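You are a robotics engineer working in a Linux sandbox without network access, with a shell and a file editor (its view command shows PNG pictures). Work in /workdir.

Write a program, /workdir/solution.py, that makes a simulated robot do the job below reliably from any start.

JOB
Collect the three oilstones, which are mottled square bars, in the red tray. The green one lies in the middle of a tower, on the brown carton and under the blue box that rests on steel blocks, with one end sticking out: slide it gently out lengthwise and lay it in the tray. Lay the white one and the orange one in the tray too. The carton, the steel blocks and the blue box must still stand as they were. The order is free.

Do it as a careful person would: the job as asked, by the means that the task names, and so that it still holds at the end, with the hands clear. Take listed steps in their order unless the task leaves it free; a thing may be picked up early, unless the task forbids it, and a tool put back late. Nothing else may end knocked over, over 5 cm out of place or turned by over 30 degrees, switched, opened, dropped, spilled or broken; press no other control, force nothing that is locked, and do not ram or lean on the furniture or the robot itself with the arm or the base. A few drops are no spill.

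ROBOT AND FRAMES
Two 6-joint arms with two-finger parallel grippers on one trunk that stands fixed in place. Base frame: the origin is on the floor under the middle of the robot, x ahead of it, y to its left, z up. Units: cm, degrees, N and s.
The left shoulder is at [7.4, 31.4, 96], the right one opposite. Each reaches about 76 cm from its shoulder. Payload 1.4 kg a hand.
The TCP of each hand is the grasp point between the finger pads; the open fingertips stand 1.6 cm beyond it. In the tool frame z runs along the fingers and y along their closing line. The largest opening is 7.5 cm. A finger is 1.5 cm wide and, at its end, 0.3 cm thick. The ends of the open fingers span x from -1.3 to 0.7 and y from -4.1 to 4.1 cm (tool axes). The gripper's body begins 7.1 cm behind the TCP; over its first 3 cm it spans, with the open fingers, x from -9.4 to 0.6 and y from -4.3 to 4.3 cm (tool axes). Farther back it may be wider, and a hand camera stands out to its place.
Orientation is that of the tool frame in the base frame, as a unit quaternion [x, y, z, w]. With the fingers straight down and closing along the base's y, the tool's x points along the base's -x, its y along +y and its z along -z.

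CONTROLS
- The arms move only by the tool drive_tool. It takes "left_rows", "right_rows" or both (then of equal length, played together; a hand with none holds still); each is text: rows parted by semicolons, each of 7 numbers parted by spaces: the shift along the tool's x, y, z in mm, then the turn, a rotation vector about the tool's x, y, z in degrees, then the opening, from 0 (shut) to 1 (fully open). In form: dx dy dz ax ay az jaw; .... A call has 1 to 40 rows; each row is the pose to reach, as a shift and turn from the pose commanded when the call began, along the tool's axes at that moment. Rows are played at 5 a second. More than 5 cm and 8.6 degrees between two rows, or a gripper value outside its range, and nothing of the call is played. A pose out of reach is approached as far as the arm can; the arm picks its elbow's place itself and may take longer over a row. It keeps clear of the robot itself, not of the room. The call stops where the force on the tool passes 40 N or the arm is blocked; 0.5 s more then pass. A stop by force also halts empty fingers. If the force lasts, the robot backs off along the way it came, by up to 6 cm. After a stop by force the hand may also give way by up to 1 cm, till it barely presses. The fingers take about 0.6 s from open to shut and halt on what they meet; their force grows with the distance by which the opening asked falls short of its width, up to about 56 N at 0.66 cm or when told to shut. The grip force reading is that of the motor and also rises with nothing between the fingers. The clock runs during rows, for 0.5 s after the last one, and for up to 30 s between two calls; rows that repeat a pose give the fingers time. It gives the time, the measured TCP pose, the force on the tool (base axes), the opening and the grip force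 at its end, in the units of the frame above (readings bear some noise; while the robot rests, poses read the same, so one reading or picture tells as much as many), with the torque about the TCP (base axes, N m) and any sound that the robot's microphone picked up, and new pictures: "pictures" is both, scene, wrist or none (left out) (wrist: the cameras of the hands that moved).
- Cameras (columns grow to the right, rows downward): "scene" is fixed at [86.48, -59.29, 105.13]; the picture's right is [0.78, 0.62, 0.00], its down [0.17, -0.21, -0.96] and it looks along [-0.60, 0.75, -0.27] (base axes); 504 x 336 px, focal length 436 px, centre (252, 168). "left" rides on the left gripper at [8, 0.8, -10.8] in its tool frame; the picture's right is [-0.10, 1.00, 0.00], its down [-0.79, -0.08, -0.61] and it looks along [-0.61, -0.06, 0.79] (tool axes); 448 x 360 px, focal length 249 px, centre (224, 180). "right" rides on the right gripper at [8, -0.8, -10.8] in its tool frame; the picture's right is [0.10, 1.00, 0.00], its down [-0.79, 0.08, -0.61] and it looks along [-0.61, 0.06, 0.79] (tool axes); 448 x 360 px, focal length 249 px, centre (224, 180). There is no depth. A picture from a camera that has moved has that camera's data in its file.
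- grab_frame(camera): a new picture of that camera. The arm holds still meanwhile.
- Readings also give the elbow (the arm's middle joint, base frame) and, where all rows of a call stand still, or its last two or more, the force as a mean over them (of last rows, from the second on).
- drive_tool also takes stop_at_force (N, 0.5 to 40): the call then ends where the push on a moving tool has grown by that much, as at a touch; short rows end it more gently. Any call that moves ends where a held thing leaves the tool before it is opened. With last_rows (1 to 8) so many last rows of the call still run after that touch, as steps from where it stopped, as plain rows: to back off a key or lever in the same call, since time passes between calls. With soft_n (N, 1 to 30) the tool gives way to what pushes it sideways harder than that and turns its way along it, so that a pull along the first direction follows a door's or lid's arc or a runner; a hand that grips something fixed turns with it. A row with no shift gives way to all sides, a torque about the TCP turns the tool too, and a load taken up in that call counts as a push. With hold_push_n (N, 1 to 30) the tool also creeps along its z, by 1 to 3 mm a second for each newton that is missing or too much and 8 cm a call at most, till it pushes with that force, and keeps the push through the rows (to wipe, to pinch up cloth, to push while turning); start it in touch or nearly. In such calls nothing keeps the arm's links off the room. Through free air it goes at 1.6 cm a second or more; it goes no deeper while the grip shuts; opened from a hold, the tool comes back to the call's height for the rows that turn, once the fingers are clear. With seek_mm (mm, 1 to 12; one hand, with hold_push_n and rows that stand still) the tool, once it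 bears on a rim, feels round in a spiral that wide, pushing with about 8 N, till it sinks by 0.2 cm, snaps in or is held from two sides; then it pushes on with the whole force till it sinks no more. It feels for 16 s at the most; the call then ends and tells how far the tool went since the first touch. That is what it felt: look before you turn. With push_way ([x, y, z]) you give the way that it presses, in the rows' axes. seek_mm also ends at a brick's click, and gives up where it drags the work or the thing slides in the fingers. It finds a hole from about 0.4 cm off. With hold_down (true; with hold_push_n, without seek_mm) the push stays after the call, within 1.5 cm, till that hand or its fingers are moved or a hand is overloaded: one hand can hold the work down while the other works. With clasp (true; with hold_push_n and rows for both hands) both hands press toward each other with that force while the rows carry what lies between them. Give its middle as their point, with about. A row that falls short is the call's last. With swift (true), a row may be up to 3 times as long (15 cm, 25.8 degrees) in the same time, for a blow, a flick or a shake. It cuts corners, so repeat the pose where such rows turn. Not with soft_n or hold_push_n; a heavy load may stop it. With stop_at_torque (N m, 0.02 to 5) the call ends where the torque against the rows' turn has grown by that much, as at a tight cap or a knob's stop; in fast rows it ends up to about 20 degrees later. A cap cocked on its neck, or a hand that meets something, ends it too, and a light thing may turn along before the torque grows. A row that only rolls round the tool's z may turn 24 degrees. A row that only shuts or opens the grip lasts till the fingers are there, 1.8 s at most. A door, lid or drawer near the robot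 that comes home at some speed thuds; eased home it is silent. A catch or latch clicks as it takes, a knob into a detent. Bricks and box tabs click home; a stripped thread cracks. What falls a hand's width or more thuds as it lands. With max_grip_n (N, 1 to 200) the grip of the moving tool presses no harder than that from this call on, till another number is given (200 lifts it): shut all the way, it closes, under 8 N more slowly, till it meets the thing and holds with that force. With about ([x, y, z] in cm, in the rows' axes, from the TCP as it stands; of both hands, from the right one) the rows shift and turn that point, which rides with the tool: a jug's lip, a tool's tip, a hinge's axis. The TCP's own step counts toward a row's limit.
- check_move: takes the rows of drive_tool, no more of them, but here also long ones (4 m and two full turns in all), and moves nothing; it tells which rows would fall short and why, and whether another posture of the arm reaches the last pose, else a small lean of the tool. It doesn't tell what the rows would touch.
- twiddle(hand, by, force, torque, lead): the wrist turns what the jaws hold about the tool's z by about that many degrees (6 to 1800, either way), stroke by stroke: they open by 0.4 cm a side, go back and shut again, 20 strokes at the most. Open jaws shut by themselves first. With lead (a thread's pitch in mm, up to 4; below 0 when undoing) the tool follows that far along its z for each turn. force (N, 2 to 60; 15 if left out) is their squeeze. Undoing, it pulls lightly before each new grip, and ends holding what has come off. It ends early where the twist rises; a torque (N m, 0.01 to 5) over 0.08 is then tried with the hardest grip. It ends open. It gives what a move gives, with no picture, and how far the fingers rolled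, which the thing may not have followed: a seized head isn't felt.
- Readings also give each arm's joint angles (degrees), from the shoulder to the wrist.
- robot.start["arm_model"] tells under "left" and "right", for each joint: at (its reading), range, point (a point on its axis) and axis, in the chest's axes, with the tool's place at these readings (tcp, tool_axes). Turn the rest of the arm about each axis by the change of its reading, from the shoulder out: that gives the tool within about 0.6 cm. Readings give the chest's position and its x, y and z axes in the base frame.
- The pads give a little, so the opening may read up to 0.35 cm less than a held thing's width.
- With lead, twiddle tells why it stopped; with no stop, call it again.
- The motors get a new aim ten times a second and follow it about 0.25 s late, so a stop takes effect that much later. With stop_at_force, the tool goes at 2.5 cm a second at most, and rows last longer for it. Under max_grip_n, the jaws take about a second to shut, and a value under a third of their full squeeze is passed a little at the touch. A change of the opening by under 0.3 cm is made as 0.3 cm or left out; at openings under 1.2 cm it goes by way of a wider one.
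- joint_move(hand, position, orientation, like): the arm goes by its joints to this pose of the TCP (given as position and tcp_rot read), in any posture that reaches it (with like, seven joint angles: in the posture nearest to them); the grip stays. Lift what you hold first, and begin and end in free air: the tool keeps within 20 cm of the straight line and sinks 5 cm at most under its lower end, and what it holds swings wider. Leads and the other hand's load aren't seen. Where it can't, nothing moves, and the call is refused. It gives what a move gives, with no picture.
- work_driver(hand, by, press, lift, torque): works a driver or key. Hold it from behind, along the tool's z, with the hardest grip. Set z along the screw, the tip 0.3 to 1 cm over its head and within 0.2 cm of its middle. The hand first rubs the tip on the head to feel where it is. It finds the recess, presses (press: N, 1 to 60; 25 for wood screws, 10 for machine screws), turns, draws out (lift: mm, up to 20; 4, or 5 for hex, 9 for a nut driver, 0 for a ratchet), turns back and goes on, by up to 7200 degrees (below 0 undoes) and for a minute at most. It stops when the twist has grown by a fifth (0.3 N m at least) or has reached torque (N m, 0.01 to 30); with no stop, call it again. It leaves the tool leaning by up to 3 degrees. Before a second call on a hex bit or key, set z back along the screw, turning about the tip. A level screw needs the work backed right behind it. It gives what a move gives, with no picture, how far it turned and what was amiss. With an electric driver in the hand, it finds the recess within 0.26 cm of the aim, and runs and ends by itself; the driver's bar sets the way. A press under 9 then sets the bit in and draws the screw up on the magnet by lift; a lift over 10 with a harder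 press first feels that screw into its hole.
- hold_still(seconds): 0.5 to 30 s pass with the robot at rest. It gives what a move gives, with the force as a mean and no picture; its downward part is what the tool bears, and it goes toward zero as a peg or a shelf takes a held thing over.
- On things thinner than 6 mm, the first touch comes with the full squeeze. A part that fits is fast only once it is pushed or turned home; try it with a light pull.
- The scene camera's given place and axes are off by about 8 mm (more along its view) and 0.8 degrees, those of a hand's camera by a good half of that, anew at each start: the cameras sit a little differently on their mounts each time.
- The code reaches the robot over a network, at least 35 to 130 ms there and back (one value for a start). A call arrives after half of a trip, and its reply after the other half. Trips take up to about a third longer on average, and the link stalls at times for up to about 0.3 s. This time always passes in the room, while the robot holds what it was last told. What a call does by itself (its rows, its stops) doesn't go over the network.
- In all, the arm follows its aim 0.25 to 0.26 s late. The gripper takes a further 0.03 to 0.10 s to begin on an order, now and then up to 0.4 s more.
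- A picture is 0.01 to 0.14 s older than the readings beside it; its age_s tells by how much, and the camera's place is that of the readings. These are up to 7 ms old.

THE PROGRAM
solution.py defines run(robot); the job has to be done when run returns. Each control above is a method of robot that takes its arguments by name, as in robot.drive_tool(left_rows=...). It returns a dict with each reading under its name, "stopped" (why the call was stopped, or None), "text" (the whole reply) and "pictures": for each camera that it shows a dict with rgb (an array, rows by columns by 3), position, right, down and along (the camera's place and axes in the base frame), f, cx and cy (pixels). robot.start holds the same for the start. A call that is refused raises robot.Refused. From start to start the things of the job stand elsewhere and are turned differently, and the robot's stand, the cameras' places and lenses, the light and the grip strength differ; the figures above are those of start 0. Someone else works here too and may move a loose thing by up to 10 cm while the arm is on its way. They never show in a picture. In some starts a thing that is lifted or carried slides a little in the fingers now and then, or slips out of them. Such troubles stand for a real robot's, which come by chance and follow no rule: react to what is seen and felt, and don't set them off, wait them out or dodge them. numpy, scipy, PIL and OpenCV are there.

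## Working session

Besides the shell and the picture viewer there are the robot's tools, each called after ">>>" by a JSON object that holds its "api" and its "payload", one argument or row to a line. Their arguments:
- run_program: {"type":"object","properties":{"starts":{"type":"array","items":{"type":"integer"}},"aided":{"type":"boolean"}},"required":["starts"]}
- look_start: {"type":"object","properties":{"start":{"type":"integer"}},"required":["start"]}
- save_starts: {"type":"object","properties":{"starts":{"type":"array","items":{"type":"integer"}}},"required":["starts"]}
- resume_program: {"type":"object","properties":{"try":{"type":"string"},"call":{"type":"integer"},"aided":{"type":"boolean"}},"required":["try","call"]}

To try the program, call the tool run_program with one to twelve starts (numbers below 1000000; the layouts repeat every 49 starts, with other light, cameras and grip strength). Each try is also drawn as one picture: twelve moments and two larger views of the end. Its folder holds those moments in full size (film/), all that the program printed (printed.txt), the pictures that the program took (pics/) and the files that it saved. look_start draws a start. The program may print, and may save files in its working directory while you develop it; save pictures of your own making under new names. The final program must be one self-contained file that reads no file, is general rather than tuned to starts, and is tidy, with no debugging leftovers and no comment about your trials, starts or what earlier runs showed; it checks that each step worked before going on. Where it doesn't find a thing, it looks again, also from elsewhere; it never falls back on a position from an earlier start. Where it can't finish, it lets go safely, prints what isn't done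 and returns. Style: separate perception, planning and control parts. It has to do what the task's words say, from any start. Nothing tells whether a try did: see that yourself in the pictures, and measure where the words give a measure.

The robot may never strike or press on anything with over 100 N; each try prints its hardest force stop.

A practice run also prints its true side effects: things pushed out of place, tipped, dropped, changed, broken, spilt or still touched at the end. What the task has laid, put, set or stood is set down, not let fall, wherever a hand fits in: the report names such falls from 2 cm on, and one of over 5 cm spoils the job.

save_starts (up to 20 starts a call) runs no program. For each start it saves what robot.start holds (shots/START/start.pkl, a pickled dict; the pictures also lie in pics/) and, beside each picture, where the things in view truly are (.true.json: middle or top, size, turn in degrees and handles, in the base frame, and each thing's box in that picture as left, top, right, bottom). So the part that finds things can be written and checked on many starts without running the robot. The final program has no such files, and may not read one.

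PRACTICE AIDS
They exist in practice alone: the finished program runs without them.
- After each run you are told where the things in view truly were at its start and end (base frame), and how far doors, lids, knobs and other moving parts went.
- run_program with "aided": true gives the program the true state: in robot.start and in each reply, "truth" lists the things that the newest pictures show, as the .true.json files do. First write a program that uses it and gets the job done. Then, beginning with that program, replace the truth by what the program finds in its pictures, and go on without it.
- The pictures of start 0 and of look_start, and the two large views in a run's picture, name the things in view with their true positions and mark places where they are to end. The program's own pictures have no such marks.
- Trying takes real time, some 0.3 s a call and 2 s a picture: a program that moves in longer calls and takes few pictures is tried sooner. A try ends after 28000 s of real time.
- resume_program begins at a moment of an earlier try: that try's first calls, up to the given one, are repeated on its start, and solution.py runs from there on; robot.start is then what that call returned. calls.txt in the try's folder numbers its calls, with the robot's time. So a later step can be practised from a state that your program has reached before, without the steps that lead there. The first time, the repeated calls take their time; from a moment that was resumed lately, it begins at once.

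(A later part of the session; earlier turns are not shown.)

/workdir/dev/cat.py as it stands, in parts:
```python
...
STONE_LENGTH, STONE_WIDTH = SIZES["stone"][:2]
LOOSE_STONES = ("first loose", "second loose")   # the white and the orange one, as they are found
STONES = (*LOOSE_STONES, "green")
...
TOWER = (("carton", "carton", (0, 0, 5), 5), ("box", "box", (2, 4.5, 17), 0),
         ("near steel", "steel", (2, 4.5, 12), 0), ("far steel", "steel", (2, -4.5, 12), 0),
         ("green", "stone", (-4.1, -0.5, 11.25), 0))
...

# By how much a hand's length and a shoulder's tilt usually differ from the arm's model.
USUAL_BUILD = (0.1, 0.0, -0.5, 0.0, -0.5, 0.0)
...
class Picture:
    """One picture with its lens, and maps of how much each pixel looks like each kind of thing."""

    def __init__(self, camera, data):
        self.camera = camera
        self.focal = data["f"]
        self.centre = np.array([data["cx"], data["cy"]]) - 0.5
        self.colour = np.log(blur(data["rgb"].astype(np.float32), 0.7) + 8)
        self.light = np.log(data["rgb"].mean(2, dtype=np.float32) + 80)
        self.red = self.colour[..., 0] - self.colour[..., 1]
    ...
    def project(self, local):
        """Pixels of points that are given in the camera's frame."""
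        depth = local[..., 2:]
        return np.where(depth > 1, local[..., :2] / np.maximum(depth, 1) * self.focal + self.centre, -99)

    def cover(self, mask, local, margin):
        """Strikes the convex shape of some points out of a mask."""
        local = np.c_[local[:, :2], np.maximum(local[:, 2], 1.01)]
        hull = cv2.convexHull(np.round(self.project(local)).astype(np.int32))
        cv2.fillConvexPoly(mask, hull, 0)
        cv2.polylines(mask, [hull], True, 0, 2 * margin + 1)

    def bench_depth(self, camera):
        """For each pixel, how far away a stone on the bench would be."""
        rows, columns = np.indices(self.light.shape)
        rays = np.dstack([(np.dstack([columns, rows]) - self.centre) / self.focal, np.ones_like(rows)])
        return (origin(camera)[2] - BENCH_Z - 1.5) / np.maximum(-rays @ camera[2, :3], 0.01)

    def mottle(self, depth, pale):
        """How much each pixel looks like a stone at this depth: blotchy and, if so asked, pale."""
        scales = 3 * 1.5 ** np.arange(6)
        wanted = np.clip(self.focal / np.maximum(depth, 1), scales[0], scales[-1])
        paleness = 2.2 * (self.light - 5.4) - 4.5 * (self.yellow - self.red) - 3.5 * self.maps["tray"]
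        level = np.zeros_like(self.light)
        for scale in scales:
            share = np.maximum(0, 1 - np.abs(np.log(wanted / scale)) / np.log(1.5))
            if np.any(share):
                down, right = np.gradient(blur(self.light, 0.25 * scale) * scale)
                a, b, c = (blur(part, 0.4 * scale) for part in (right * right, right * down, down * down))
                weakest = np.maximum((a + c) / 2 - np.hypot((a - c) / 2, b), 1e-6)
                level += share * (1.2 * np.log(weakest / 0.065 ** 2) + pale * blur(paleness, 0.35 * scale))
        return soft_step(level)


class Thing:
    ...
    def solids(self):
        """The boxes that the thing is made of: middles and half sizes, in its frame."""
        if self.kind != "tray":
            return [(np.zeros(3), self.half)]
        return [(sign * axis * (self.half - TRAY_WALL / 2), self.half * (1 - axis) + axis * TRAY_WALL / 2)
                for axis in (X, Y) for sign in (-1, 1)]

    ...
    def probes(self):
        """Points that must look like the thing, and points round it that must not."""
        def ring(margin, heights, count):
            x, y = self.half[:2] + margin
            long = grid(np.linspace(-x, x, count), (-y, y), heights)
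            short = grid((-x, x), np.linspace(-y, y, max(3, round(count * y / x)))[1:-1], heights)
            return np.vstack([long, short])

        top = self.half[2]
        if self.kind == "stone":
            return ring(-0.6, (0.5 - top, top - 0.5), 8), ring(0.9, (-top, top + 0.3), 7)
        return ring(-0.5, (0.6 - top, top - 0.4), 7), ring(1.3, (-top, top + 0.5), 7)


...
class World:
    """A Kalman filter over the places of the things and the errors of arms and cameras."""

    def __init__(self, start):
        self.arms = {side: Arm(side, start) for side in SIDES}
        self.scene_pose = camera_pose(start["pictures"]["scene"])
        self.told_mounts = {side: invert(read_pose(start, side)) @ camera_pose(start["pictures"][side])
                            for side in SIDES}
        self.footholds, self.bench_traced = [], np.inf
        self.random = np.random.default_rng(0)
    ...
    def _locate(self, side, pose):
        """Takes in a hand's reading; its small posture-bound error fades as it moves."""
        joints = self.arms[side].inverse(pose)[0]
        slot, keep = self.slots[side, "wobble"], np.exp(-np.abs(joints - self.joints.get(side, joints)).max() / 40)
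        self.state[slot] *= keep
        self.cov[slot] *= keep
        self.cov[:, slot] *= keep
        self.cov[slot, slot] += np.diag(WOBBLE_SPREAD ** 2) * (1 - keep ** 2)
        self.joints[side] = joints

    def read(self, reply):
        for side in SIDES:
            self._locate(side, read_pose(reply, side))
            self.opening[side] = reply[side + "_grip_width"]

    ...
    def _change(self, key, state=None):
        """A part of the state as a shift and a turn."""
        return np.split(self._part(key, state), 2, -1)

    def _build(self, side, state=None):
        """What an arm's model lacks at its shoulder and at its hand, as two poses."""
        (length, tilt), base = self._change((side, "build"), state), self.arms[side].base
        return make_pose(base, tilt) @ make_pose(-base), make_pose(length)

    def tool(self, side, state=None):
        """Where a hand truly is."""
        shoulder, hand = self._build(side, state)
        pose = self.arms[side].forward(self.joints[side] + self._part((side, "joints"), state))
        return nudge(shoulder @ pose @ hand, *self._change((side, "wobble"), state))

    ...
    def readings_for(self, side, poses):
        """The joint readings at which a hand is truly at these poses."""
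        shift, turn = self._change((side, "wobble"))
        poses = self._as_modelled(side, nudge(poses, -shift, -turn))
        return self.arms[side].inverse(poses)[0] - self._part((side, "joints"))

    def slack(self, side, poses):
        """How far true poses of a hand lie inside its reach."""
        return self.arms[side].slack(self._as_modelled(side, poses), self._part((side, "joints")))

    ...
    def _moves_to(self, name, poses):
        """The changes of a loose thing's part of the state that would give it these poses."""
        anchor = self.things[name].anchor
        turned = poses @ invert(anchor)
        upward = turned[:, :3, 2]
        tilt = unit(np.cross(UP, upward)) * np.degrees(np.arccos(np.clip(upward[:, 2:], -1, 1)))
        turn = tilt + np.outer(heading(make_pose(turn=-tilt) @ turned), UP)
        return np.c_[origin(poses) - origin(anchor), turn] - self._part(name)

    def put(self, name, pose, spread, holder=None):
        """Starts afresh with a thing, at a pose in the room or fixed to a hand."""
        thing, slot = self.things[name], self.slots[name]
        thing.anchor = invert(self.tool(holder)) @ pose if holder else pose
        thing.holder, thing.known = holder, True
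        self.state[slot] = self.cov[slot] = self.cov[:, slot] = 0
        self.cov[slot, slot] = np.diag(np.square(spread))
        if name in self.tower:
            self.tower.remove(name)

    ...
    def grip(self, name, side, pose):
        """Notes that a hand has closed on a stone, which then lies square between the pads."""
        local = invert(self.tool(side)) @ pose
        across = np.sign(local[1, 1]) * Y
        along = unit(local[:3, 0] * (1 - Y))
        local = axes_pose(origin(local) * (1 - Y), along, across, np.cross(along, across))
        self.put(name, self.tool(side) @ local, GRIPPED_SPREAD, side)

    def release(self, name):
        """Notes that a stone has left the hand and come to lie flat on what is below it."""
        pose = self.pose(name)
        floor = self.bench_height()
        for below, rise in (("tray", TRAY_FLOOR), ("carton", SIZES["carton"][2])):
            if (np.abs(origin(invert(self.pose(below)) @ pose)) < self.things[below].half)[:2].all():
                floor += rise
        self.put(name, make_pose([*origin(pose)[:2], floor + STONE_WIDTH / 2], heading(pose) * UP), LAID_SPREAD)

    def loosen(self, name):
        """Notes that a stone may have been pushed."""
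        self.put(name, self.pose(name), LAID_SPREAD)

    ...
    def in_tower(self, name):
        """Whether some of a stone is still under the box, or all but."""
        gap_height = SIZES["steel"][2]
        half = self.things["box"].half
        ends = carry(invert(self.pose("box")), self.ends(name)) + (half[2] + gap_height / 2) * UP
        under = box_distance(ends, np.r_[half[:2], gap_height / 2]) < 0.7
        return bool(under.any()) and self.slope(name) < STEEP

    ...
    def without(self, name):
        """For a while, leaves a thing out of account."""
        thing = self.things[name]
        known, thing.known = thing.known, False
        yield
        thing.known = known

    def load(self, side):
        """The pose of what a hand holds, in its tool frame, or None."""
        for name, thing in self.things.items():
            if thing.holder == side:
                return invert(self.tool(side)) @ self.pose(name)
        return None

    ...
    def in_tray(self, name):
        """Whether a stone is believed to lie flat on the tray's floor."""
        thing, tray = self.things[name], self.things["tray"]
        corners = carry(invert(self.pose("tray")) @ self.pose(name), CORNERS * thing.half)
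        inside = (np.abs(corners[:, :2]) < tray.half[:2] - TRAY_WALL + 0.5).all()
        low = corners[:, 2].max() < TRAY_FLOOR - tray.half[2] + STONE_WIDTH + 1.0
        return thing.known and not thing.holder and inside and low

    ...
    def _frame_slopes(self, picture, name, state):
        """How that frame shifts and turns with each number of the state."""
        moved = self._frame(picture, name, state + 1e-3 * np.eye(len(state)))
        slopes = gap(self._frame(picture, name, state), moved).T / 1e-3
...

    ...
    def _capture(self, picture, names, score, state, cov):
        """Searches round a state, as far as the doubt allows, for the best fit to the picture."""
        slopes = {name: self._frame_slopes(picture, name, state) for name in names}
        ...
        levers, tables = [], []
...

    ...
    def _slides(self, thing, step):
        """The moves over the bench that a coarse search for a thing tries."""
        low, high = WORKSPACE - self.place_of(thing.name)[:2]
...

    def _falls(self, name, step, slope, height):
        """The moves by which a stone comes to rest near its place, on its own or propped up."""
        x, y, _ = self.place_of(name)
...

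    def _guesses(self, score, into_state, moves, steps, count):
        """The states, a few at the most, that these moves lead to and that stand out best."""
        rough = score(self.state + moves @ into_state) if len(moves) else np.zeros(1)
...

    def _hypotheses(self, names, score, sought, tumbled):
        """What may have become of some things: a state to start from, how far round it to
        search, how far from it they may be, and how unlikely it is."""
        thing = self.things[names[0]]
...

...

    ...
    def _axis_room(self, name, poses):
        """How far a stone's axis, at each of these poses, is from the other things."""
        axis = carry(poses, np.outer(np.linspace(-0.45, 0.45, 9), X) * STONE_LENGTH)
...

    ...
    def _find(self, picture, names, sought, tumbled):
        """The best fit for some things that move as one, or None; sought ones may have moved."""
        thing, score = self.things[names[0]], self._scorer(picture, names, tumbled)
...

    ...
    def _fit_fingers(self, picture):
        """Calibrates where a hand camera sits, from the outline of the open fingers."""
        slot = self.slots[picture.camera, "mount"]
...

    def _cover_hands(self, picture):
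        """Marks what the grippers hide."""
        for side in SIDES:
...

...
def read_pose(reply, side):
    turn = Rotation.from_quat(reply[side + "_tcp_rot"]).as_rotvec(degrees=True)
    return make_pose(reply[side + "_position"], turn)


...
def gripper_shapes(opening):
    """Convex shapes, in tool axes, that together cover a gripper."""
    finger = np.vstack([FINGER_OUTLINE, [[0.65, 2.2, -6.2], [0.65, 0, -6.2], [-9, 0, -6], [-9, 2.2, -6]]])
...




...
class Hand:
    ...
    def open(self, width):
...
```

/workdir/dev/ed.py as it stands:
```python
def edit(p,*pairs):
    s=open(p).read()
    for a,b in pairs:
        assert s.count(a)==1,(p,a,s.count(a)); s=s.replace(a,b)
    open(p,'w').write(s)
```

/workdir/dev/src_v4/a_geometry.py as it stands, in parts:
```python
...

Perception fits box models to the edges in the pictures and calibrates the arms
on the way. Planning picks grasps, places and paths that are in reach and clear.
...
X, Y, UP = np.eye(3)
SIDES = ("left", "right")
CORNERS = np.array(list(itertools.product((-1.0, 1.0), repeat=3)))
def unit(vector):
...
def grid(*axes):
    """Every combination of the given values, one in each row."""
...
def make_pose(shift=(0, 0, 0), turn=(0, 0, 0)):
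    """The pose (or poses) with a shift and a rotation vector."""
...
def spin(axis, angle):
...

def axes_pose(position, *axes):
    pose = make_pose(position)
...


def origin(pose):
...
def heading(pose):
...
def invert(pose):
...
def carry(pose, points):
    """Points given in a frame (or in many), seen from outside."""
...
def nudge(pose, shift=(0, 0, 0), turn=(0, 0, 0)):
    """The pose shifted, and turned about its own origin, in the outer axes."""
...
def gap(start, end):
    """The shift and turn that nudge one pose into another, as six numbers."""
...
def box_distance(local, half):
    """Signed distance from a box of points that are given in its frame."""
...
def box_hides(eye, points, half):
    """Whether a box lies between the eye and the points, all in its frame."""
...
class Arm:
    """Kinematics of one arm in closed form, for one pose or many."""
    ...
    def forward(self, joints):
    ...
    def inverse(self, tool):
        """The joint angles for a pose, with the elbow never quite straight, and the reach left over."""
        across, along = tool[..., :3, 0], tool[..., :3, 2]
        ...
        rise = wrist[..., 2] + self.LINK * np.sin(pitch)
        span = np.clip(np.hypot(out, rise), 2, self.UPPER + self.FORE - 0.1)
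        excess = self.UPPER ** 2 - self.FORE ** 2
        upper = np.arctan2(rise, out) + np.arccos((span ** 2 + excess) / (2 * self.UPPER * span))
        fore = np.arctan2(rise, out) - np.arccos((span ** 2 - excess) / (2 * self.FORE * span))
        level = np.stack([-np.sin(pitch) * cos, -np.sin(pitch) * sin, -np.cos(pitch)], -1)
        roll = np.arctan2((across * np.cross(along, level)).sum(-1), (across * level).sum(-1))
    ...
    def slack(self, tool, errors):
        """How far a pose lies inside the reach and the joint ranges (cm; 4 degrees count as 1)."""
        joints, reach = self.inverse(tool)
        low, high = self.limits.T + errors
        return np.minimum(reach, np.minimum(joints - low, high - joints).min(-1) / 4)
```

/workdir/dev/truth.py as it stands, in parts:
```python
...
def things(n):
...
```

```bash
cd /workdir && cat > src/b_perception.py <<'EOF'


# ==============================================================================
# Perception: the things, the pictures and what is believed
# ==============================================================================

BENCH_Z = 71.0
WORKSPACE = np.array([[27.0, -52.0], [88.0, 56.0]])
SIZES = {"stone": (12, 2.5, 2.5), "tray": (20, 16, 2.4), "carton": (16, 14, 10),
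         "box": (16, 11, 6), "steel": (6, 5, 4)}
STONE_LENGTH, STONE_WIDTH = SIZES["stone"][:2]
TRAY_WALL, TRAY_FLOOR = 0.8, 0.5
LOOSE_STONES = ("first loose", "second loose")   # the white and the orange one, as they are found
STONES = (*LOOSE_STONES, "green")
STEEP = 30              # the slope from which on a stone stands rather than lies
FULL_OPENING = 7.5

# How the tower is built: name, kind, place above the carton's foot, and turn. Its x axis
# runs along the green stone, from the free end inward. Each part is then fitted by itself.
TOWER = (("carton", "carton", (0, 0, 5), 5), ("box", "box", (2, 4.5, 17), 0),
         ("near steel", "steel", (2, 4.5, 12), 0), ("far steel", "steel", (2, -4.5, 12), 0),
         ("green", "stone", (-4.1, -0.5, 11.25), 0))
TOWER_HEADING, TOWER_HEIGHT = 90.0, 20.0

# Outline of a finger as its camera sees it, in tool axes; y counts from the pad outward.
FINGER_OUTLINE = np.array([[-4.43, 0.11, -2.7], [-0.77, -0.06, 1.55], [0.51, -0.02, 1.74],
                           [0.63, 0.18, 1.46], [0.63, 0.65, -1.13], [0.65, 2.13, -4.72]])
MOUNTS = {side: axes_pose([8, 0.8 * sign, -10.8], [-0.0975 * sign, 0.9952, 0],
                          [-0.787, -0.077 * sign, -0.612], [-0.6092, -0.0597 * sign, 0.7908])
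          for side, sign in zip(SIDES, (1, -1))}

# By how much a hand's length and a shoulder's tilt usually differ from the arm's model.
USUAL_BUILD = (0.1, 0.0, -0.5, 0.0, -0.5, 0.0)

# Spreads (three shifts and three turns, or six joints) of what is not known exactly.
JOINT_SPREAD = (0.7, 1.0, 1.4, 2.2, 2.2, 2.2)
BUILD_SPREAD = (0.2, 0.12, 0.3, 0.3, 0.35, 0.0)
MOUNT_SPREAD = (0.5, 0.35, 0.6, 0.6, 0.6, 0.6)
WOBBLE_SPREAD = np.array([0.15, 0.15, 0.15, 0.35, 0.35, 0.35])
SCENE_SPREAD = (0.8, 0.8, 0.8, 0.7, 0.7, 0.7)
STACKED_SPREAD = (0.15, 0.15, 0.03, 0.0, 0.0, 0.5)
LAID_SPREAD = (0.4, 0.4, 0.12, 0.3, 0.3, 3.0)
GRIPPED_SPREAD = (0.3, 0.03, 0.3, 0.3, 1.5, 0.3)
BENCH_SPREAD, HEADING_SPREAD = 0.3, 4.0

# Points on a model's edges: their places, the edges' directions and numbers, whether they
# lie on the outline, and which way is outward there.
Edges = namedtuple("Edges", "points ways numbers outline outward")


def read_pose(reply, side):
    turn = Rotation.from_quat(reply[side + "_tcp_rot"]).as_rotvec(degrees=True)
    return make_pose(reply[side + "_position"], turn)


def camera_pose(data):
    return axes_pose(data["position"], data["right"], data["down"], data["along"])


def soft_step(value):
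    return 0.5 + 0.5 * np.tanh(value)


def blur(image, width):
    return cv2.GaussianBlur(image, (0, 0), width)


def sample(image, pixels, outside=0.0):
    flat = pixels.reshape(-1, pixels.shape[-2], 2).astype(np.float32)
    values = [cv2.remap(image, flat[k:k + 30000], None, cv2.INTER_LINEAR, borderValue=outside)
              for k in range(0, len(flat), 30000)]
    return np.concatenate(values).reshape(pixels.shape[:-1] + image.shape[2:])


def finger_edges(opening):
    """The outlines of both fingers, in tool axes."""
    parts = []
    for sign in (1, -1):
        corners = (FINGER_OUTLINE + opening / 2 * Y) * [1, sign, 1]
        middle = np.array([0.3, sign * (opening / 2 + 0.2), -1.5])
        for a, b, count in zip(corners, corners[1:], (14, 4, 1, 10, 14)):
            points = a + (b - a) * (np.arange(count)[:, None] + 0.5) / count
            parts.append((points, np.tile(b - a, (count, 1)), np.full(count, len(parts)),
                          np.ones(count, bool), points - middle))
    return Edges(*map(np.concatenate, zip(*parts)))


def gripper_shapes(opening):
    """Convex shapes, in tool axes, that together cover a gripper."""
    root = [[0.65, 2.2, -6.2], [0.65, 0, -6.2], [-9, 0, -6], [-9, 2.2, -6]]
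    finger = np.vstack([FINGER_OUTLINE, root]) + opening / 2 * Y
    width = 2.2 + max(opening / 2, 2)
    return finger, finger * [1, -1, 1], grid((-9.4, 0.8), (-width, width), (-5.7, -9.5))


class Picture:
    """One picture with its lens, and maps of how much each pixel looks like each kind of thing."""

    def __init__(self, camera, data):
        self.camera = camera
        self.focal = data["f"]
        self.centre = np.array([data["cx"], data["cy"]]) - 0.5
        self.colour = np.log(blur(data["rgb"].astype(np.float32), 0.7) + 8)
        self.light = np.log(data["rgb"].mean(2, dtype=np.float32) + 80)
        self.red = self.colour[..., 0] - self.colour[..., 1]
        self.yellow = self.colour[..., 1] - self.colour[..., 2]
        self.maps = {
            "tray": soft_step((self.red - 0.7 * np.maximum(self.yellow, 0) - 0.16) / 0.12),
            "box": soft_step((-self.red - self.yellow - 0.25) / 0.15),
            "carton": soft_step((np.minimum(self.red, self.yellow - 0.06) - 0.16) / 0.08)}
        self.deep_red = soft_step((self.red - np.maximum(self.yellow, 0) - 0.35) / 0.1)
        self.clear = np.zeros_like(self.light)
        self.clear[2:-2, 2:-2] = 1

    def project(self, local):
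        """Pixels of points that are given in the camera's frame."""
        depth = local[..., 2:]
        pixels = local[..., :2] / np.maximum(depth, 1) * self.focal + self.centre
        return np.where(depth > 1, pixels, -99)

    def cover(self, mask, local, margin):
        """Strikes the convex shape of some points out of a mask."""
        local = np.c_[local[:, :2], np.maximum(local[:, 2], 1.01)]
        hull = cv2.convexHull(np.round(self.project(local)).astype(np.int32))
        cv2.fillConvexPoly(mask, hull, 0)
        cv2.polylines(mask, [hull], True, 0, 2 * margin + 1)

    def bench_depth(self, camera):
        """For each pixel, how far away a stone on the bench would be."""
        rows, columns = np.indices(self.light.shape)
        across = (np.dstack([columns, rows]) - self.centre) / self.focal
        descent = -np.dstack([across, np.ones_like(rows)]) @ camera[2, :3]
        return (origin(camera)[2] - BENCH_Z - 1.5) / np.maximum(descent, 0.01)

    def _blotches(self, scale):
        """How strongly the brightness varies in every direction, as a logarithm."""
        down, right = np.gradient(blur(self.light, 0.25 * scale) * scale)
        a, b, c = (blur(part, 0.4 * scale) for part in (right * right, right * down, down * down))
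        weakest = np.maximum((a + c) / 2 - np.hypot((a - c) / 2, b), 1e-6)
        return 1.2 * np.log(weakest / 0.065 ** 2)

    def mottle(self, depth, pale):
        """How much each pixel looks like a stone at this depth: blotchy and, if so asked, pale."""
        scales = 3 * 1.5 ** np.arange(6)
        wanted = np.clip(self.focal / np.maximum(depth, 1), scales[0], scales[-1])
        paleness = (2.2 * (self.light - 5.4) - 4.5 * (self.yellow - self.red)
                    - 3.5 * self.maps["tray"])
        level = np.zeros_like(self.light)
        for scale in scales:
            share = np.maximum(0, 1 - np.abs(np.log(wanted / scale)) / np.log(1.5))
            if np.any(share):
                level += share * (self._blotches(scale) + pale * blur(paleness, 0.35 * scale))
        return soft_step(level)


class Thing:
    """A box in the room. Its anchor is a pose in the tool's frame while a hand holds it."""

    def __init__(self, name, kind):
        self.name, self.kind = name, kind
        self.half = np.array(SIZES[kind]) / 2
        self.anchor = np.eye(4)
        self.holder = None
        self.known = False

    def solids(self):
        """The boxes that the thing is made of: middles and half sizes, in its frame."""
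        if self.kind != "tray":
            return [(np.zeros(3), self.half)]
        wall = TRAY_WALL / 2
        return [(sign * axis * (self.half - wall), self.half * (1 - axis) + axis * wall)
                for axis in (X, Y) for sign in (-1, 1)]

    def edges(self, eye, focal):
        """The edges that face an eye, which is given in the thing's frame."""
        step = np.clip(box_distance(eye, self.half) * 5 / focal, 0.2, 1.5)
        facing = np.where(np.abs(eye) > self.half, np.sign(eye), 0)
        rows = [np.zeros((0, 8))]
        for number, (axis, a, b) in enumerate(itertools.product(range(3), (-1, 1), (-1, 1))):
            i, j = (axis + 1) % 3, (axis + 2) % 3
            faces = int(facing[i] == a) + int(facing[j] == b)
            if faces == 1 or (faces == 2 and self.kind not in ("tray", "steel")):
                reach = self.half[axis] - 0.3
                row = np.zeros((max(2, int(2 * reach / step)), 8))
                row[:, axis] = np.linspace(-reach, reach, len(row))
                row[:, [i, j]] = a * self.half[i], b * self.half[j]
                row[:, [3 + axis, 6, 7]] = 1, number, faces
                rows.append(row)
        points, ways, tags = np.split(np.vstack(rows), 3 * np.arange(1, 3), 1)
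        return Edges(points, ways, tags[:, 0].astype(int), tags[:, 1] == 1, points)

    def probes(self):
        """Points that must look like the thing, and points round it that must not."""
        def ring(margin, heights, count):
            x, y = self.half[:2] + margin
            long = grid(np.linspace(-x, x, count), (-y, y), heights)
            short = grid((-x, x), np.linspace(-y, y, max(3, round(count * y / x)))[1:-1], heights)
            return np.vstack([long, short])

        top = self.half[2]
        if self.kind == "stone":
            return ring(-0.6, (0.5 - top, top - 0.5), 8), ring(0.9, (-top, top + 0.3), 7)
        return ring(-0.5, (0.6 - top, top - 0.4), 7), ring(1.3, (-top, top + 0.5), 7)


class World:
    """A Kalman filter over the places of the things and the errors of arms and cameras."""

    def __init__(self, start):
        self.arms = {side: Arm(side, start) for side in SIDES}
        cameras = {name: camera_pose(data) for name, data in start["pictures"].items()}
        self.scene_pose = cameras["scene"]
        self.told_mounts = {side: invert(read_pose(start, side)) @ cameras[side] for side in SIDES}
        self.mount_known = dict.fromkeys(SIDES, False)
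        self.joints, self.opening = {}, {}
        self.footholds = []             # points of the bench on which things were found
        self.bench_traced = np.inf      # how near to the robot the bench was seen to go on
        self.random = np.random.default_rng(0)
        parts = (*TOWER, ("tray", "tray"), *((name, "stone") for name in LOOSE_STONES))
        self.things = {name: Thing(name, kind) for name, kind, *_ in parts}
        self.tower = [name for name, *_ in TOWER]
        self._start_filter()
        self.read(start)
        self._build_tower()
        for name, thing in self.things.items():
            if name not in self.tower:
                thing.anchor = make_pose([*WORKSPACE.mean(0), BENCH_Z + thing.half[2]])
        heights = [self.slots[name].start + 2 for name in self.things]
        self.cov[np.ix_(heights, heights)] += BENCH_SPREAD ** 2

    def _start_filter(self):
        spreads = {"scene": SCENE_SPREAD, **{name: np.zeros(6) for name in self.things}}
        for side in SIDES:
            spreads.update({(side, "joints"): JOINT_SPREAD, (side, "mount"): MOUNT_SPREAD,
                            (side, "build"): BUILD_SPREAD, (side, "wobble"): WOBBLE_SPREAD})
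        self.slots = {key: slice(6 * k, 6 * k + 6) for k, key in enumerate(spreads)}
        self.cov = np.diag(np.concatenate(list(spreads.values())) ** 2)
        self.state = np.zeros(len(self.cov))
        for side in SIDES:
            self.state[self.slots[side, "build"]] = USUAL_BUILD

    def _build_tower(self):
        foot = make_pose([*WORKSPACE.mean(0), BENCH_Z], TOWER_HEADING * UP)
        turning = np.zeros(len(self.state))
        for name, _, place, turn in TOWER:
            anchor = self.things[name].anchor = foot @ make_pose(place, turn * UP)
            slot, lever = self.slots[name], origin(anchor) - origin(foot)
            turning[slot] = HEADING_SPREAD * np.r_[np.cross(np.radians(UP), lever), UP]
            self.cov[slot, slot] = np.diag(np.square(STACKED_SPREAD))
        self.cov += np.outer(turning, turning)

    # ---- the hands and the cameras

    def _locate(self, side, pose):
        """Takes in a hand's reading; its small posture-bound error fades as it moves."""
        joints = self.arms[side].inverse(pose)[0]
        keep = np.exp(-np.abs(joints - self.joints.get(side, joints)).max() / 40)
        slot = self.slots[side, "wobble"]
        self.state[slot] *= keep
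        self.cov[slot] *= keep
        self.cov[:, slot] *= keep
        self.cov[slot, slot] += np.diag(WOBBLE_SPREAD ** 2) * (1 - keep ** 2)
        self.joints[side] = joints

    def read(self, reply):
        for side in SIDES:
            self._locate(side, read_pose(reply, side))
            self.opening[side] = reply[side + "_grip_width"]

    def picture(self, camera, data):
        if camera in SIDES:
            self._locate(camera, camera_pose(data) @ invert(self.told_mounts[camera]))
        return Picture(camera, data)

    def _part(self, key, state=None):
        return (self.state if state is None else state)[..., self.slots[key]]

    def _change(self, key, state=None):
        """A part of the state as a shift and a turn."""
        return np.split(self._part(key, state), 2, -1)

    def _build(self, side, state=None):
        """What an arm's model lacks at its shoulder and at its hand, as two poses."""
        (length, tilt), base = self._change((side, "build"), state), self.arms[side].base
        return make_pose(base, tilt) @ make_pose(-base), make_pose(length)

    def _as_modelled(self, side, poses):
        shoulder, hand = self._build(side)
        return invert(shoulder) @ poses @ invert(hand)

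    def tool(self, side, state=None):
        """Where a hand truly is."""
        shoulder, hand = self._build(side, state)
        pose = self.arms[side].forward(self.joints[side] + self._part((side, "joints"), state))
        return nudge(shoulder @ pose @ hand, *self._change((side, "wobble"), state))

    def readings_for(self, side, poses):
        """The joint readings at which a hand is truly at these poses."""
        shift, turn = self._change((side, "wobble"))
        poses = self._as_modelled(side, nudge(poses, -shift, -turn))
        return self.arms[side].inverse(poses)[0] - self._part((side, "joints"))

    def slack(self, side, poses):
        """How far true poses of a hand lie inside its reach."""
        return self.arms[side].slack(self._as_modelled(side, poses), self._part((side, "joints")))

    def camera(self, name, state=None):
        if name == "scene":
            return nudge(self.scene_pose, *self._change(name, state))
        return self.tool(name, state) @ nudge(MOUNTS[name], *self._change((name, "mount"), state))

    # ---- where the things are

    def pose(self, name, state=None):
        thing, (shift, turn) = self.things[name], self._change(name, state)
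        if thing.holder:
            return self.tool(thing.holder, state) @ make_pose(shift, turn) @ thing.anchor
        return nudge(nudge(thing.anchor, turn=turn * UP), shift, turn * (1 - UP))

    def moves_to(self, name, poses):
        """The changes of a loose thing's part of the state that would give it these poses."""
        anchor = self.things[name].anchor
        turned = poses @ invert(anchor)
        upward = turned[:, :3, 2]
        tilt = unit(np.cross(UP, upward)) * np.degrees(np.arccos(np.clip(upward[:, 2:], -1, 1)))
        turn = tilt + np.outer(heading(make_pose(turn=-tilt) @ turned), UP)
        return np.c_[origin(poses) - origin(anchor), turn] - self._part(name)

    def place_of(self, name):
        return origin(self.pose(name))

    def ends(self, name):
        return carry(self.pose(name), np.outer((-1, 1), X) * STONE_LENGTH / 2)

    def slope(self, name):
        return np.degrees(np.arcsin(min(abs(self.pose(name)[2, 0]), 1)))

    def missing(self):
        return [name for name, thing in self.things.items() if not thing.known]

    def held(self):
        return next((name for name, thing in self.things.items() if thing.holder), None)

    def load(self, side):
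        """The pose of what a hand holds, in its tool frame, or None."""
        for name, thing in self.things.items():
            if thing.holder == side:
                return invert(self.tool(side)) @ self.pose(name)
        return None

    def axis_room(self, name, poses):
        """How far a stone's axis, at each of these poses, is from the other things."""
        axis = carry(poses, np.outer(np.linspace(-0.45, 0.45, 9), X) * STONE_LENGTH)
        room = np.full(axis.shape[:-1], np.inf)
        for other in self.things.values():
            if other.known and other.name != name:
                local = carry(invert(self.pose(other.name)), axis)
                for middle, half in other.solids():
                    room = np.minimum(room, box_distance(local - middle, half))
        return room.min(-1)

    def in_tower(self, name):
        """Whether some of a stone is still under the box, or all but."""
        gap_height = SIZES["steel"][2]
        half = self.things["box"].half
        ends = carry(invert(self.pose("box")), self.ends(name)) + (half[2] + gap_height / 2) * UP
        under = box_distance(ends, np.r_[half[:2], gap_height / 2]) < 0.7
        return bool(under.any()) and self.slope(name) < STEEP

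    def in_tray(self, name):
        """Whether a stone is believed to lie flat on the tray's floor."""
        thing, tray = self.things[name], self.things["tray"]
        corners = carry(invert(self.pose("tray")) @ self.pose(name), CORNERS * thing.half)
        inside = (np.abs(corners[:, :2]) < tray.half[:2] - TRAY_WALL + 0.5).all()
        low = corners[:, 2].max() < TRAY_FLOOR - tray.half[2] + STONE_WIDTH + 1.0
        return thing.known and not thing.holder and inside and low

    def bench_height(self):
        return self.place_of("tray")[2] - self.things["tray"].half[2]

    def bench_area(self):
        """Corners of a rectangle that is surely bench: between the things, or traced."""
        low, high = np.min(self.footholds, 0), np.max(self.footholds, 0)
        return np.minimum(low, [self.bench_traced + 3, np.inf]), high

    def on_bench(self, points):
        low, high = self.bench_area()
        return ((points[..., :2] >= low) & (points[..., :2] <= high)).all(-1)

    # ---- what happens to them

    def put(self, name, pose, spread, holder=None):
        """Starts afresh with a thing, at a pose in the room or fixed to a hand."""
        thing, slot = self.things[name], self.slots[name]
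        thing.anchor = invert(self.tool(holder)) @ pose if holder else pose
        thing.holder, thing.known = holder, True
        self.state[slot] = self.cov[slot] = self.cov[:, slot] = 0
        self.cov[slot, slot] = np.diag(np.square(spread))
        if name in self.tower:
            self.tower.remove(name)

    def accept(self, fit, names=()):
        """Takes over the belief of a fit, in which these things were found."""
        self.state, self.cov = fit.state, fit.cov
        for name in names:
            thing = self.things[name]
            if not thing.known and name in ("carton", "tray", *LOOSE_STONES):
                self.footholds.extend(carry(self.pose(name), 0.8 * CORNERS * thing.half)[:, :2])
            thing.known = True

    def grip(self, name, side, pose):
        """Notes that a hand has closed on a stone, which then lies square between the pads."""
        local = invert(self.tool(side)) @ pose
        across = np.sign(local[1, 1]) * Y
        along = unit(local[:3, 0] * (1 - Y))
        local = axes_pose(origin(local) * (1 - Y), along, across, np.cross(along, across))
        self.put(name, self.tool(side) @ local, GRIPPED_SPREAD, side)

    def release(self, name):
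        """Notes that a stone has left the hand and come to lie flat on what is below it."""
        pose, height = self.pose(name), self.bench_height() + STONE_WIDTH / 2
        for below, rise in (("tray", TRAY_FLOOR), ("carton", SIZES["carton"][2])):
            local = origin(invert(self.pose(below)) @ pose)
            if (np.abs(local) < self.things[below].half)[:2].all():
                height += rise
        self.put(name, make_pose([*origin(pose)[:2], height], heading(pose) * UP), LAID_SPREAD)

    def loosen(self, name):
        """Notes that a stone may have been pushed."""
        self.put(name, self.pose(name), LAID_SPREAD)

    def forget(self, name):
        """Notes that a stone may be anywhere on the bench."""
        middle = [*WORKSPACE.mean(0), self.bench_height() + STONE_WIDTH / 2]
        self.put(name, make_pose(middle), LAID_SPREAD)
        self.things[name].known = False

    @contextmanager
    def without(self, name):
        """For a while, leaves a thing out of account."""
        thing = self.things[name]
        known, thing.known = thing.known, False
        try:
            yield
        finally:
            thing.known = known


# ==============================================================================
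# Perception: finding the things in a picture
# ==============================================================================

SEARCH_RADIUS = 13.0    # round the place where a thing was
CAPTURE = 36            # pixels by which an edge may lie off its expected place
SURE = 0.76             # the share of matching edges that leaves no doubt
GRAZING = (5, 25)       # angles of view between which a stone's place gets clear
TRACE_LIMIT = 44.0      # nearer to the robot than this, the bench is of no use for a regrasp
EDGE_CONTRAST = 0.22    # of the logarithm of the colour, across the bench's edge
SLID, MOVED, TUMBLED = 0.06, 0.12, 0.24    # how unlikely it is that a thing did so

# Spreads of what may have become of a thing, and of a coarse guess at it.
MOVED_SPREAD = np.array([6.0, 6.0, 0.0, 0.0, 0.0, 35.0])
TILT_SPREAD = np.array([0.0, 0.0, 0.7, 6.0, 6.0, 0.0])
SLIDE_SPREAD = np.array([0.4, 0.0, 0.4, 0.0, 4.0, 0.0])
GUESS_SPREAD = np.array([0.8, 0.8, 0.0, 0.0, 0.0, 3.0])

# How a fallen stone may come to rest: the slope of its length, and its height above the bench.
RESTS = ((0, 0), (0, 2.4), (0, 10), (12, 0), (50, 0), (62, 0), (74, 0), (90, 0))


def posterior(cov, weight):
    result = np.linalg.solve(np.eye(len(cov)) + cov @ weight, cov)
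    return (result + result.T) / 2


class Fit:
    """What aligning some things with a picture gave: a new belief and how well it is borne out."""

    def __init__(self, prior, cov, weight, pull, match, seen):
        self.cov = posterior(cov, weight)
        change = self.cov @ pull
        self.state = prior + change
        self.surprise = change @ (pull - weight @ change)
        self.match = match      # the share of the outline for which the picture has an edge
        self.seen = seen        # the share of the edges that is in view
        self.outline = 0.0      # the length of the outline in pixels
        self.steep = 0.0        # 0 for a grazing view, 1 for one from above
        self.contrast = 0.0     # how much more the inside looks like the thing than the surround
        self.penalty = 0.0      # how unlikely it is that the thing got there

    def convincing(self, thing):
        """Whether the fit may be believed; a new place or a grazing view takes more proof."""
        needed = {"stone": 0.67 - 0.22 * self.steep, "tray": 0.45, "carton": 0.3}[thing.kind]
        if self.match < needed:
            return False
        if thing.holder or not self.penalty:
            return self.seen > (0.05 if thing.holder else 0.2) and self.surprise < 40
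        if thing.kind == "stone":
            contrast = np.interp(self.match, (SURE, 0.85), (0.35, 0.2 if thing.known else 0.35))
            return self.seen > 0.4 and self.match > 0.5 and self.contrast > contrast * self.steep
        return self.seen > 0.3 and self.contrast > 0.2

    def merit(self, thing):
        """How well the fit is borne out, to choose between several."""
        if thing.kind == "stone":
            contrast = 0 if thing.holder else 0.3 * self.steep * self.contrast
            proof = (self.match - 0.45 + contrast) * np.sqrt(self.outline) / 6
        else:
            contrast = 0 if thing.known else self.contrast
            proof = (2 * (self.match - 0.3) + contrast) * np.sqrt(self.seen)
        return proof - self.surprise / 200 - self.penalty


class Matcher:
    """Lays the models of things, or of the camera's own fingers, onto the edges of a picture."""

    def __init__(self, world, picture):
        self.world, self.picture = world, picture

    def frame(self, name, state=None):
        """The pose of a model in the camera's frame."""
        world, camera = self.world, self.picture.camera
        pose = world.tool(camera, state) if name == "fingers" else world.pose(name, state)
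        return invert(world.camera(camera, state)) @ pose

    def _frame_slopes(self, name, state):
        """How that frame shifts and turns with each number of the state."""
        moved = self.frame(name, state + 1e-3 * np.eye(len(state)))
        slopes = gap(self.frame(name, state), moved).T / 1e-3
        return np.vstack([slopes[:3], np.radians(slopes[3:])])

    def visible(self, local, state=None, name=None):
        """Which points (of a thing), given in the camera's frame, are in view and not hidden."""
        visible = sample(self.picture.clear, self.picture.project(local)) > 0.99
        for other in self.world.things.values():
            stacked = {name, other.name} <= set(self.world.tower)
            if other.name != name and (other.known or stacked):
                back = invert(self.frame(other.name, state))
                for middle, half in other.solids():
                    eye, points = origin(back) - middle, carry(back, local) - middle
                    visible &= ~box_hides(eye, points, half - 0.05)
        return visible

    def edges(self, name, state=None):
        """The edges of a model that the camera can see, and the share that they make up."""
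        if name == "fingers":
            return finger_edges(self.world.opening[self.picture.camera]), 1.0
        frame = self.frame(name, state)
        edges = self.world.things[name].edges(origin(invert(frame)), self.picture.focal)
        if not len(edges.points):
            return edges, 0.0
        keep = self.visible(carry(frame, edges.points), state, name)
        return Edges(*(part[keep] for part in edges)), keep.mean()

    def aspect(self, name, state):
        """How many pixels of a thing's outline are in view, and how steeply it is seen."""
        edges = self.edges(name, state)[0]
        pixels = self.picture.project(carry(self.frame(name, state), edges.points[edges.outline]))
        joined = np.diff(edges.numbers[edges.outline]) == 0
        length = np.linalg.norm(np.diff(pixels, axis=0), axis=1) @ joined
        eye = origin(self.world.camera(self.picture.camera))
        ray = unit(eye - origin(self.world.pose(name, state)))
        return length, np.interp(np.degrees(np.arcsin(ray[2])), GRAZING, (0, 1))

    def _crossings(self, frame, edges, reach):
        """Lines of half pixels across the edges, and how those move along them with the frame."""
        project = self.picture.project
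        local, rotation = carry(frame, edges.points), frame[:3, :3]
        pixels = project(local)
        normals = unit(project(local + 1e-3 * edges.ways @ rotation.T) - pixels)[:, ::-1] * [1, -1]
        away = project(local + 1e-3 * edges.outward @ rotation.T) - pixels
        normals *= np.where((normals * away).sum(1) < 0, -1, 1)[:, None]
        gradient = np.c_[normals, -(normals * local[:, :2]).sum(1) / local[:, 2]]
        gradient *= self.picture.focal / np.maximum(local[:, 2:], 1)
        steps = np.arange(-reach - 2, reach + 2.1, 0.5)
        lines = pixels[:, None] + steps[:, None] * normals[:, None]
        return lines, np.c_[gradient, np.cross(local - origin(frame), gradient)]

    def _profiles(self, name, frame, edges, reach):
        """Along those lines: how much of an edge of this model there is, and how sharp it is."""
        picture = self.picture
        lines, slopes = self._crossings(frame, edges, reach)
        colour = sample(picture.colour, lines, outside=(4.5, 4.5, 4.5))
        change = colour[:, 5:-3] - colour[:, 3:-5]
        kind = name if name == "fingers" else self.world.things[name].kind
        strength = sharpness = np.linalg.norm(change, axis=2)
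        if kind == "stone":
            around = 0.5 * (colour[:, 8:] - colour[:, 6:-2] + colour[:, 2:-6] - colour[:, :-8])
            strength = np.minimum(strength, 1.5 * np.linalg.norm(change - around, axis=2))
            strength *= 1 - sample(picture.deep_red, lines[:, :-8])
        strength = strength ** 2 / (strength ** 2 + (0.1 if kind == "stone" else 0.15) ** 2)
        if kind in picture.maps:
            alike = sample(picture.maps[kind], lines)
            fall = np.clip(1.5 * (alike[:, :-8] - alike[:, 8:]), 0, 1)
            within = np.minimum(alike[:, :-8], alike[:, 8:]) * (reach < 7)
            strength *= np.where(edges.outline[:, None], fall, within)
        elif kind in ("fingers", "steel"):
            strength *= change.sum(2) > 0
        if kind != "fingers":
            strength *= sample(picture.clear, lines[:, 4:-4]) > 0.99
        return slopes, strength, sharpness

    def _measure(self, name, frame, edges, width):
        """Normal equations that draw a frame to the nearest good edges; each point's confidence."""
        reach = round(3 * width + 1)
        slopes, strength, sharpness = self._profiles(name, frame, edges, reach)
        across = np.linspace(-reach, reach, strength.shape[1])
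        near = strength * np.exp(-0.5 * (across / width) ** 2)
        votes = near * strength * sharpness / (sharpness.max(1, keepdims=True) + 1e-6)
        offsets, confidence = votes @ across / (votes.sum(1) + 1e-9), near.max(1)

        # The points of one edge share an unknown bias, which is taken out of the equations.
        trust = confidence ** 2 / (1 + (offsets / width) ** 2) / width ** 2
        table = np.c_[slopes, offsets]
        by_edge = (edges.numbers == np.unique(edges.numbers)[:, None]) * 1.0
        sums = by_edge @ (table * trust[:, None])
        bias = 0.3 + 0.03 * self.picture.focal / np.linalg.norm(origin(frame))
        shared = sums.T @ (sums / (by_edge @ trust + bias ** -2)[:, None])
        return table.T @ (table * trust[:, None]) - shared, confidence

    def align(self, names, state, prior, cov, widths):
        """Pulls some models onto the picture's edges, from coarse to fine."""
        slopes = {name: self._frame_slopes(name, state) for name in names}
        for step, width in enumerate(widths):
            if step % 3 == 0:
                models = {name: self.edges(name, state) for name in names}
            weight, pull = np.zeros_like(cov), np.zeros_like(state)
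            hits = total = 0.0
            for name, (edges, _) in models.items():
                if len(edges.points):
                    normal, confidence = self._measure(name, self.frame(name, state), edges, width)
                    weight += slopes[name].T @ normal[:6, :6] @ slopes[name]
                    pull += slopes[name].T @ normal[:6, 6]
                    share = edges.outline / np.sqrt(np.bincount(edges.numbers)[edges.numbers])
                    hits, total = hits + share @ confidence, total + share.sum()
            pull += weight @ (state - prior)
            state = prior + posterior(cov, weight) @ pull
        seen = max(share for _, share in models.values())
        return Fit(prior, cov, weight, pull, hits / max(total, 1e-9), seen)

    def capture(self, names, score, state, cov):
        """Searches round a state, as far as the doubt allows, for the best fit to the picture."""
        slopes = {name: self._frame_slopes(name, state) for name in names}
        lead = slopes[names[-1]]
        root = np.linalg.cholesky(lead @ cov @ lead.T + 1e-12 * np.eye(6))
        basis = np.linalg.solve(root, lead @ cov)
        levers, tables = [], []
        for name in names:
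            edges = self.edges(name, state)[0]
            if len(edges.points):
                lever, table, _ = self._profiles(name, self.frame(name, state), edges, CAPTURE)
                levers.append(lever @ slopes[name] @ basis.T)
                tables.append(table)
        if not levers:
            return state
        levers, table = np.vstack(levers), np.vstack(tables).astype(np.float32)
        best = np.zeros((1, 6))
        for spread in (2.0, 1.0, 0.5, 0.25):
            width = max(1.5, 0.8 * spread * np.median(np.linalg.norm(levers, axis=1)))
            widened = cv2.dilate(table, np.ones((1, 2 * int(width / 2) + 1)))
            widened = cv2.blur(widened, (2 * int(width) + 1, 1))
            trials = np.resize(best, (400, 6)) + spread * self.world.random.normal(size=(400, 6))
            columns = np.clip(2 * (trials @ levers.T + CAPTURE) + 0.5, 0, 4 * CAPTURE).astype(int)
            merits = (widened[np.arange(len(table)), columns].mean(1)
                      - 0.004 * (trials ** 2).sum(1) + 0.4 * score(state + trials @ basis))
            best = trials[np.argsort(-merits)[:16]]
        return state + best[:4].mean(0) @ basis


class Finder:
    """Seeks the things in one picture and updates the belief from what it finds."""

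    def __init__(self, world, picture):
        self.world, self.picture = world, picture
        self.matcher = Matcher(world, picture)

    # ---- how well a thing stands out

    def _contrast(self, name, states, likeness, clear):
        """For each state: how much more the thing's inside looks like it than its surround."""
        thing, frames = self.world.things[name], self.matcher.frame(name, states)
        inside, around = thing.probes()
        pixels = self.picture.project(carry(frames, np.vstack([inside, around])))
        weights, values = sample(clear, pixels), sample(likeness, pixels)
        count = len(inside)
        weights[:, count:] *= ~box_hides(origin(invert(frames))[:, None], around, thing.half + 0.4)

        def mean(part, doubt):
            total = (weights * values)[:, part].sum(1)
            return (total + 0.4 * doubt) / (weights[:, part].sum(1) + doubt)

        contrast = mean(slice(count), 0.15 * count) - mean(slice(count, None), 2.0)
        return np.where(weights[:, :count].mean(1) > 0.3, contrast, 0)

    def _stone_mask(self, stone, tumbled):
        """The part of the picture in which a stone may show."""
        clear = self.picture.clear.copy()
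        raised = tumbled or self.world.place_of(stone.name)[2] > BENCH_Z + 2 * STONE_WIDTH
        backdrops = ("tray", "carton") if raised else ("tray",)
        for other in () if stone.holder else self.world.things.values():
            if other.known and other is not stone and other.kind not in backdrops:
                corners = carry(self.matcher.frame(other.name), CORNERS * other.half)
                if corners[:, 2].max() > 1:
                    self.picture.cover(clear, corners, 1)
        return clear

    def _scorer(self, names, tumbled):
        """A function that tells for some states how well the things stand out there."""
        thing, picture = self.world.things[names[0]], self.picture
        clear, maps = picture.clear, {n: picture.maps[n] for n in names if n in picture.maps}
        if thing.kind == "stone":
            clear = self._stone_mask(thing, tumbled)
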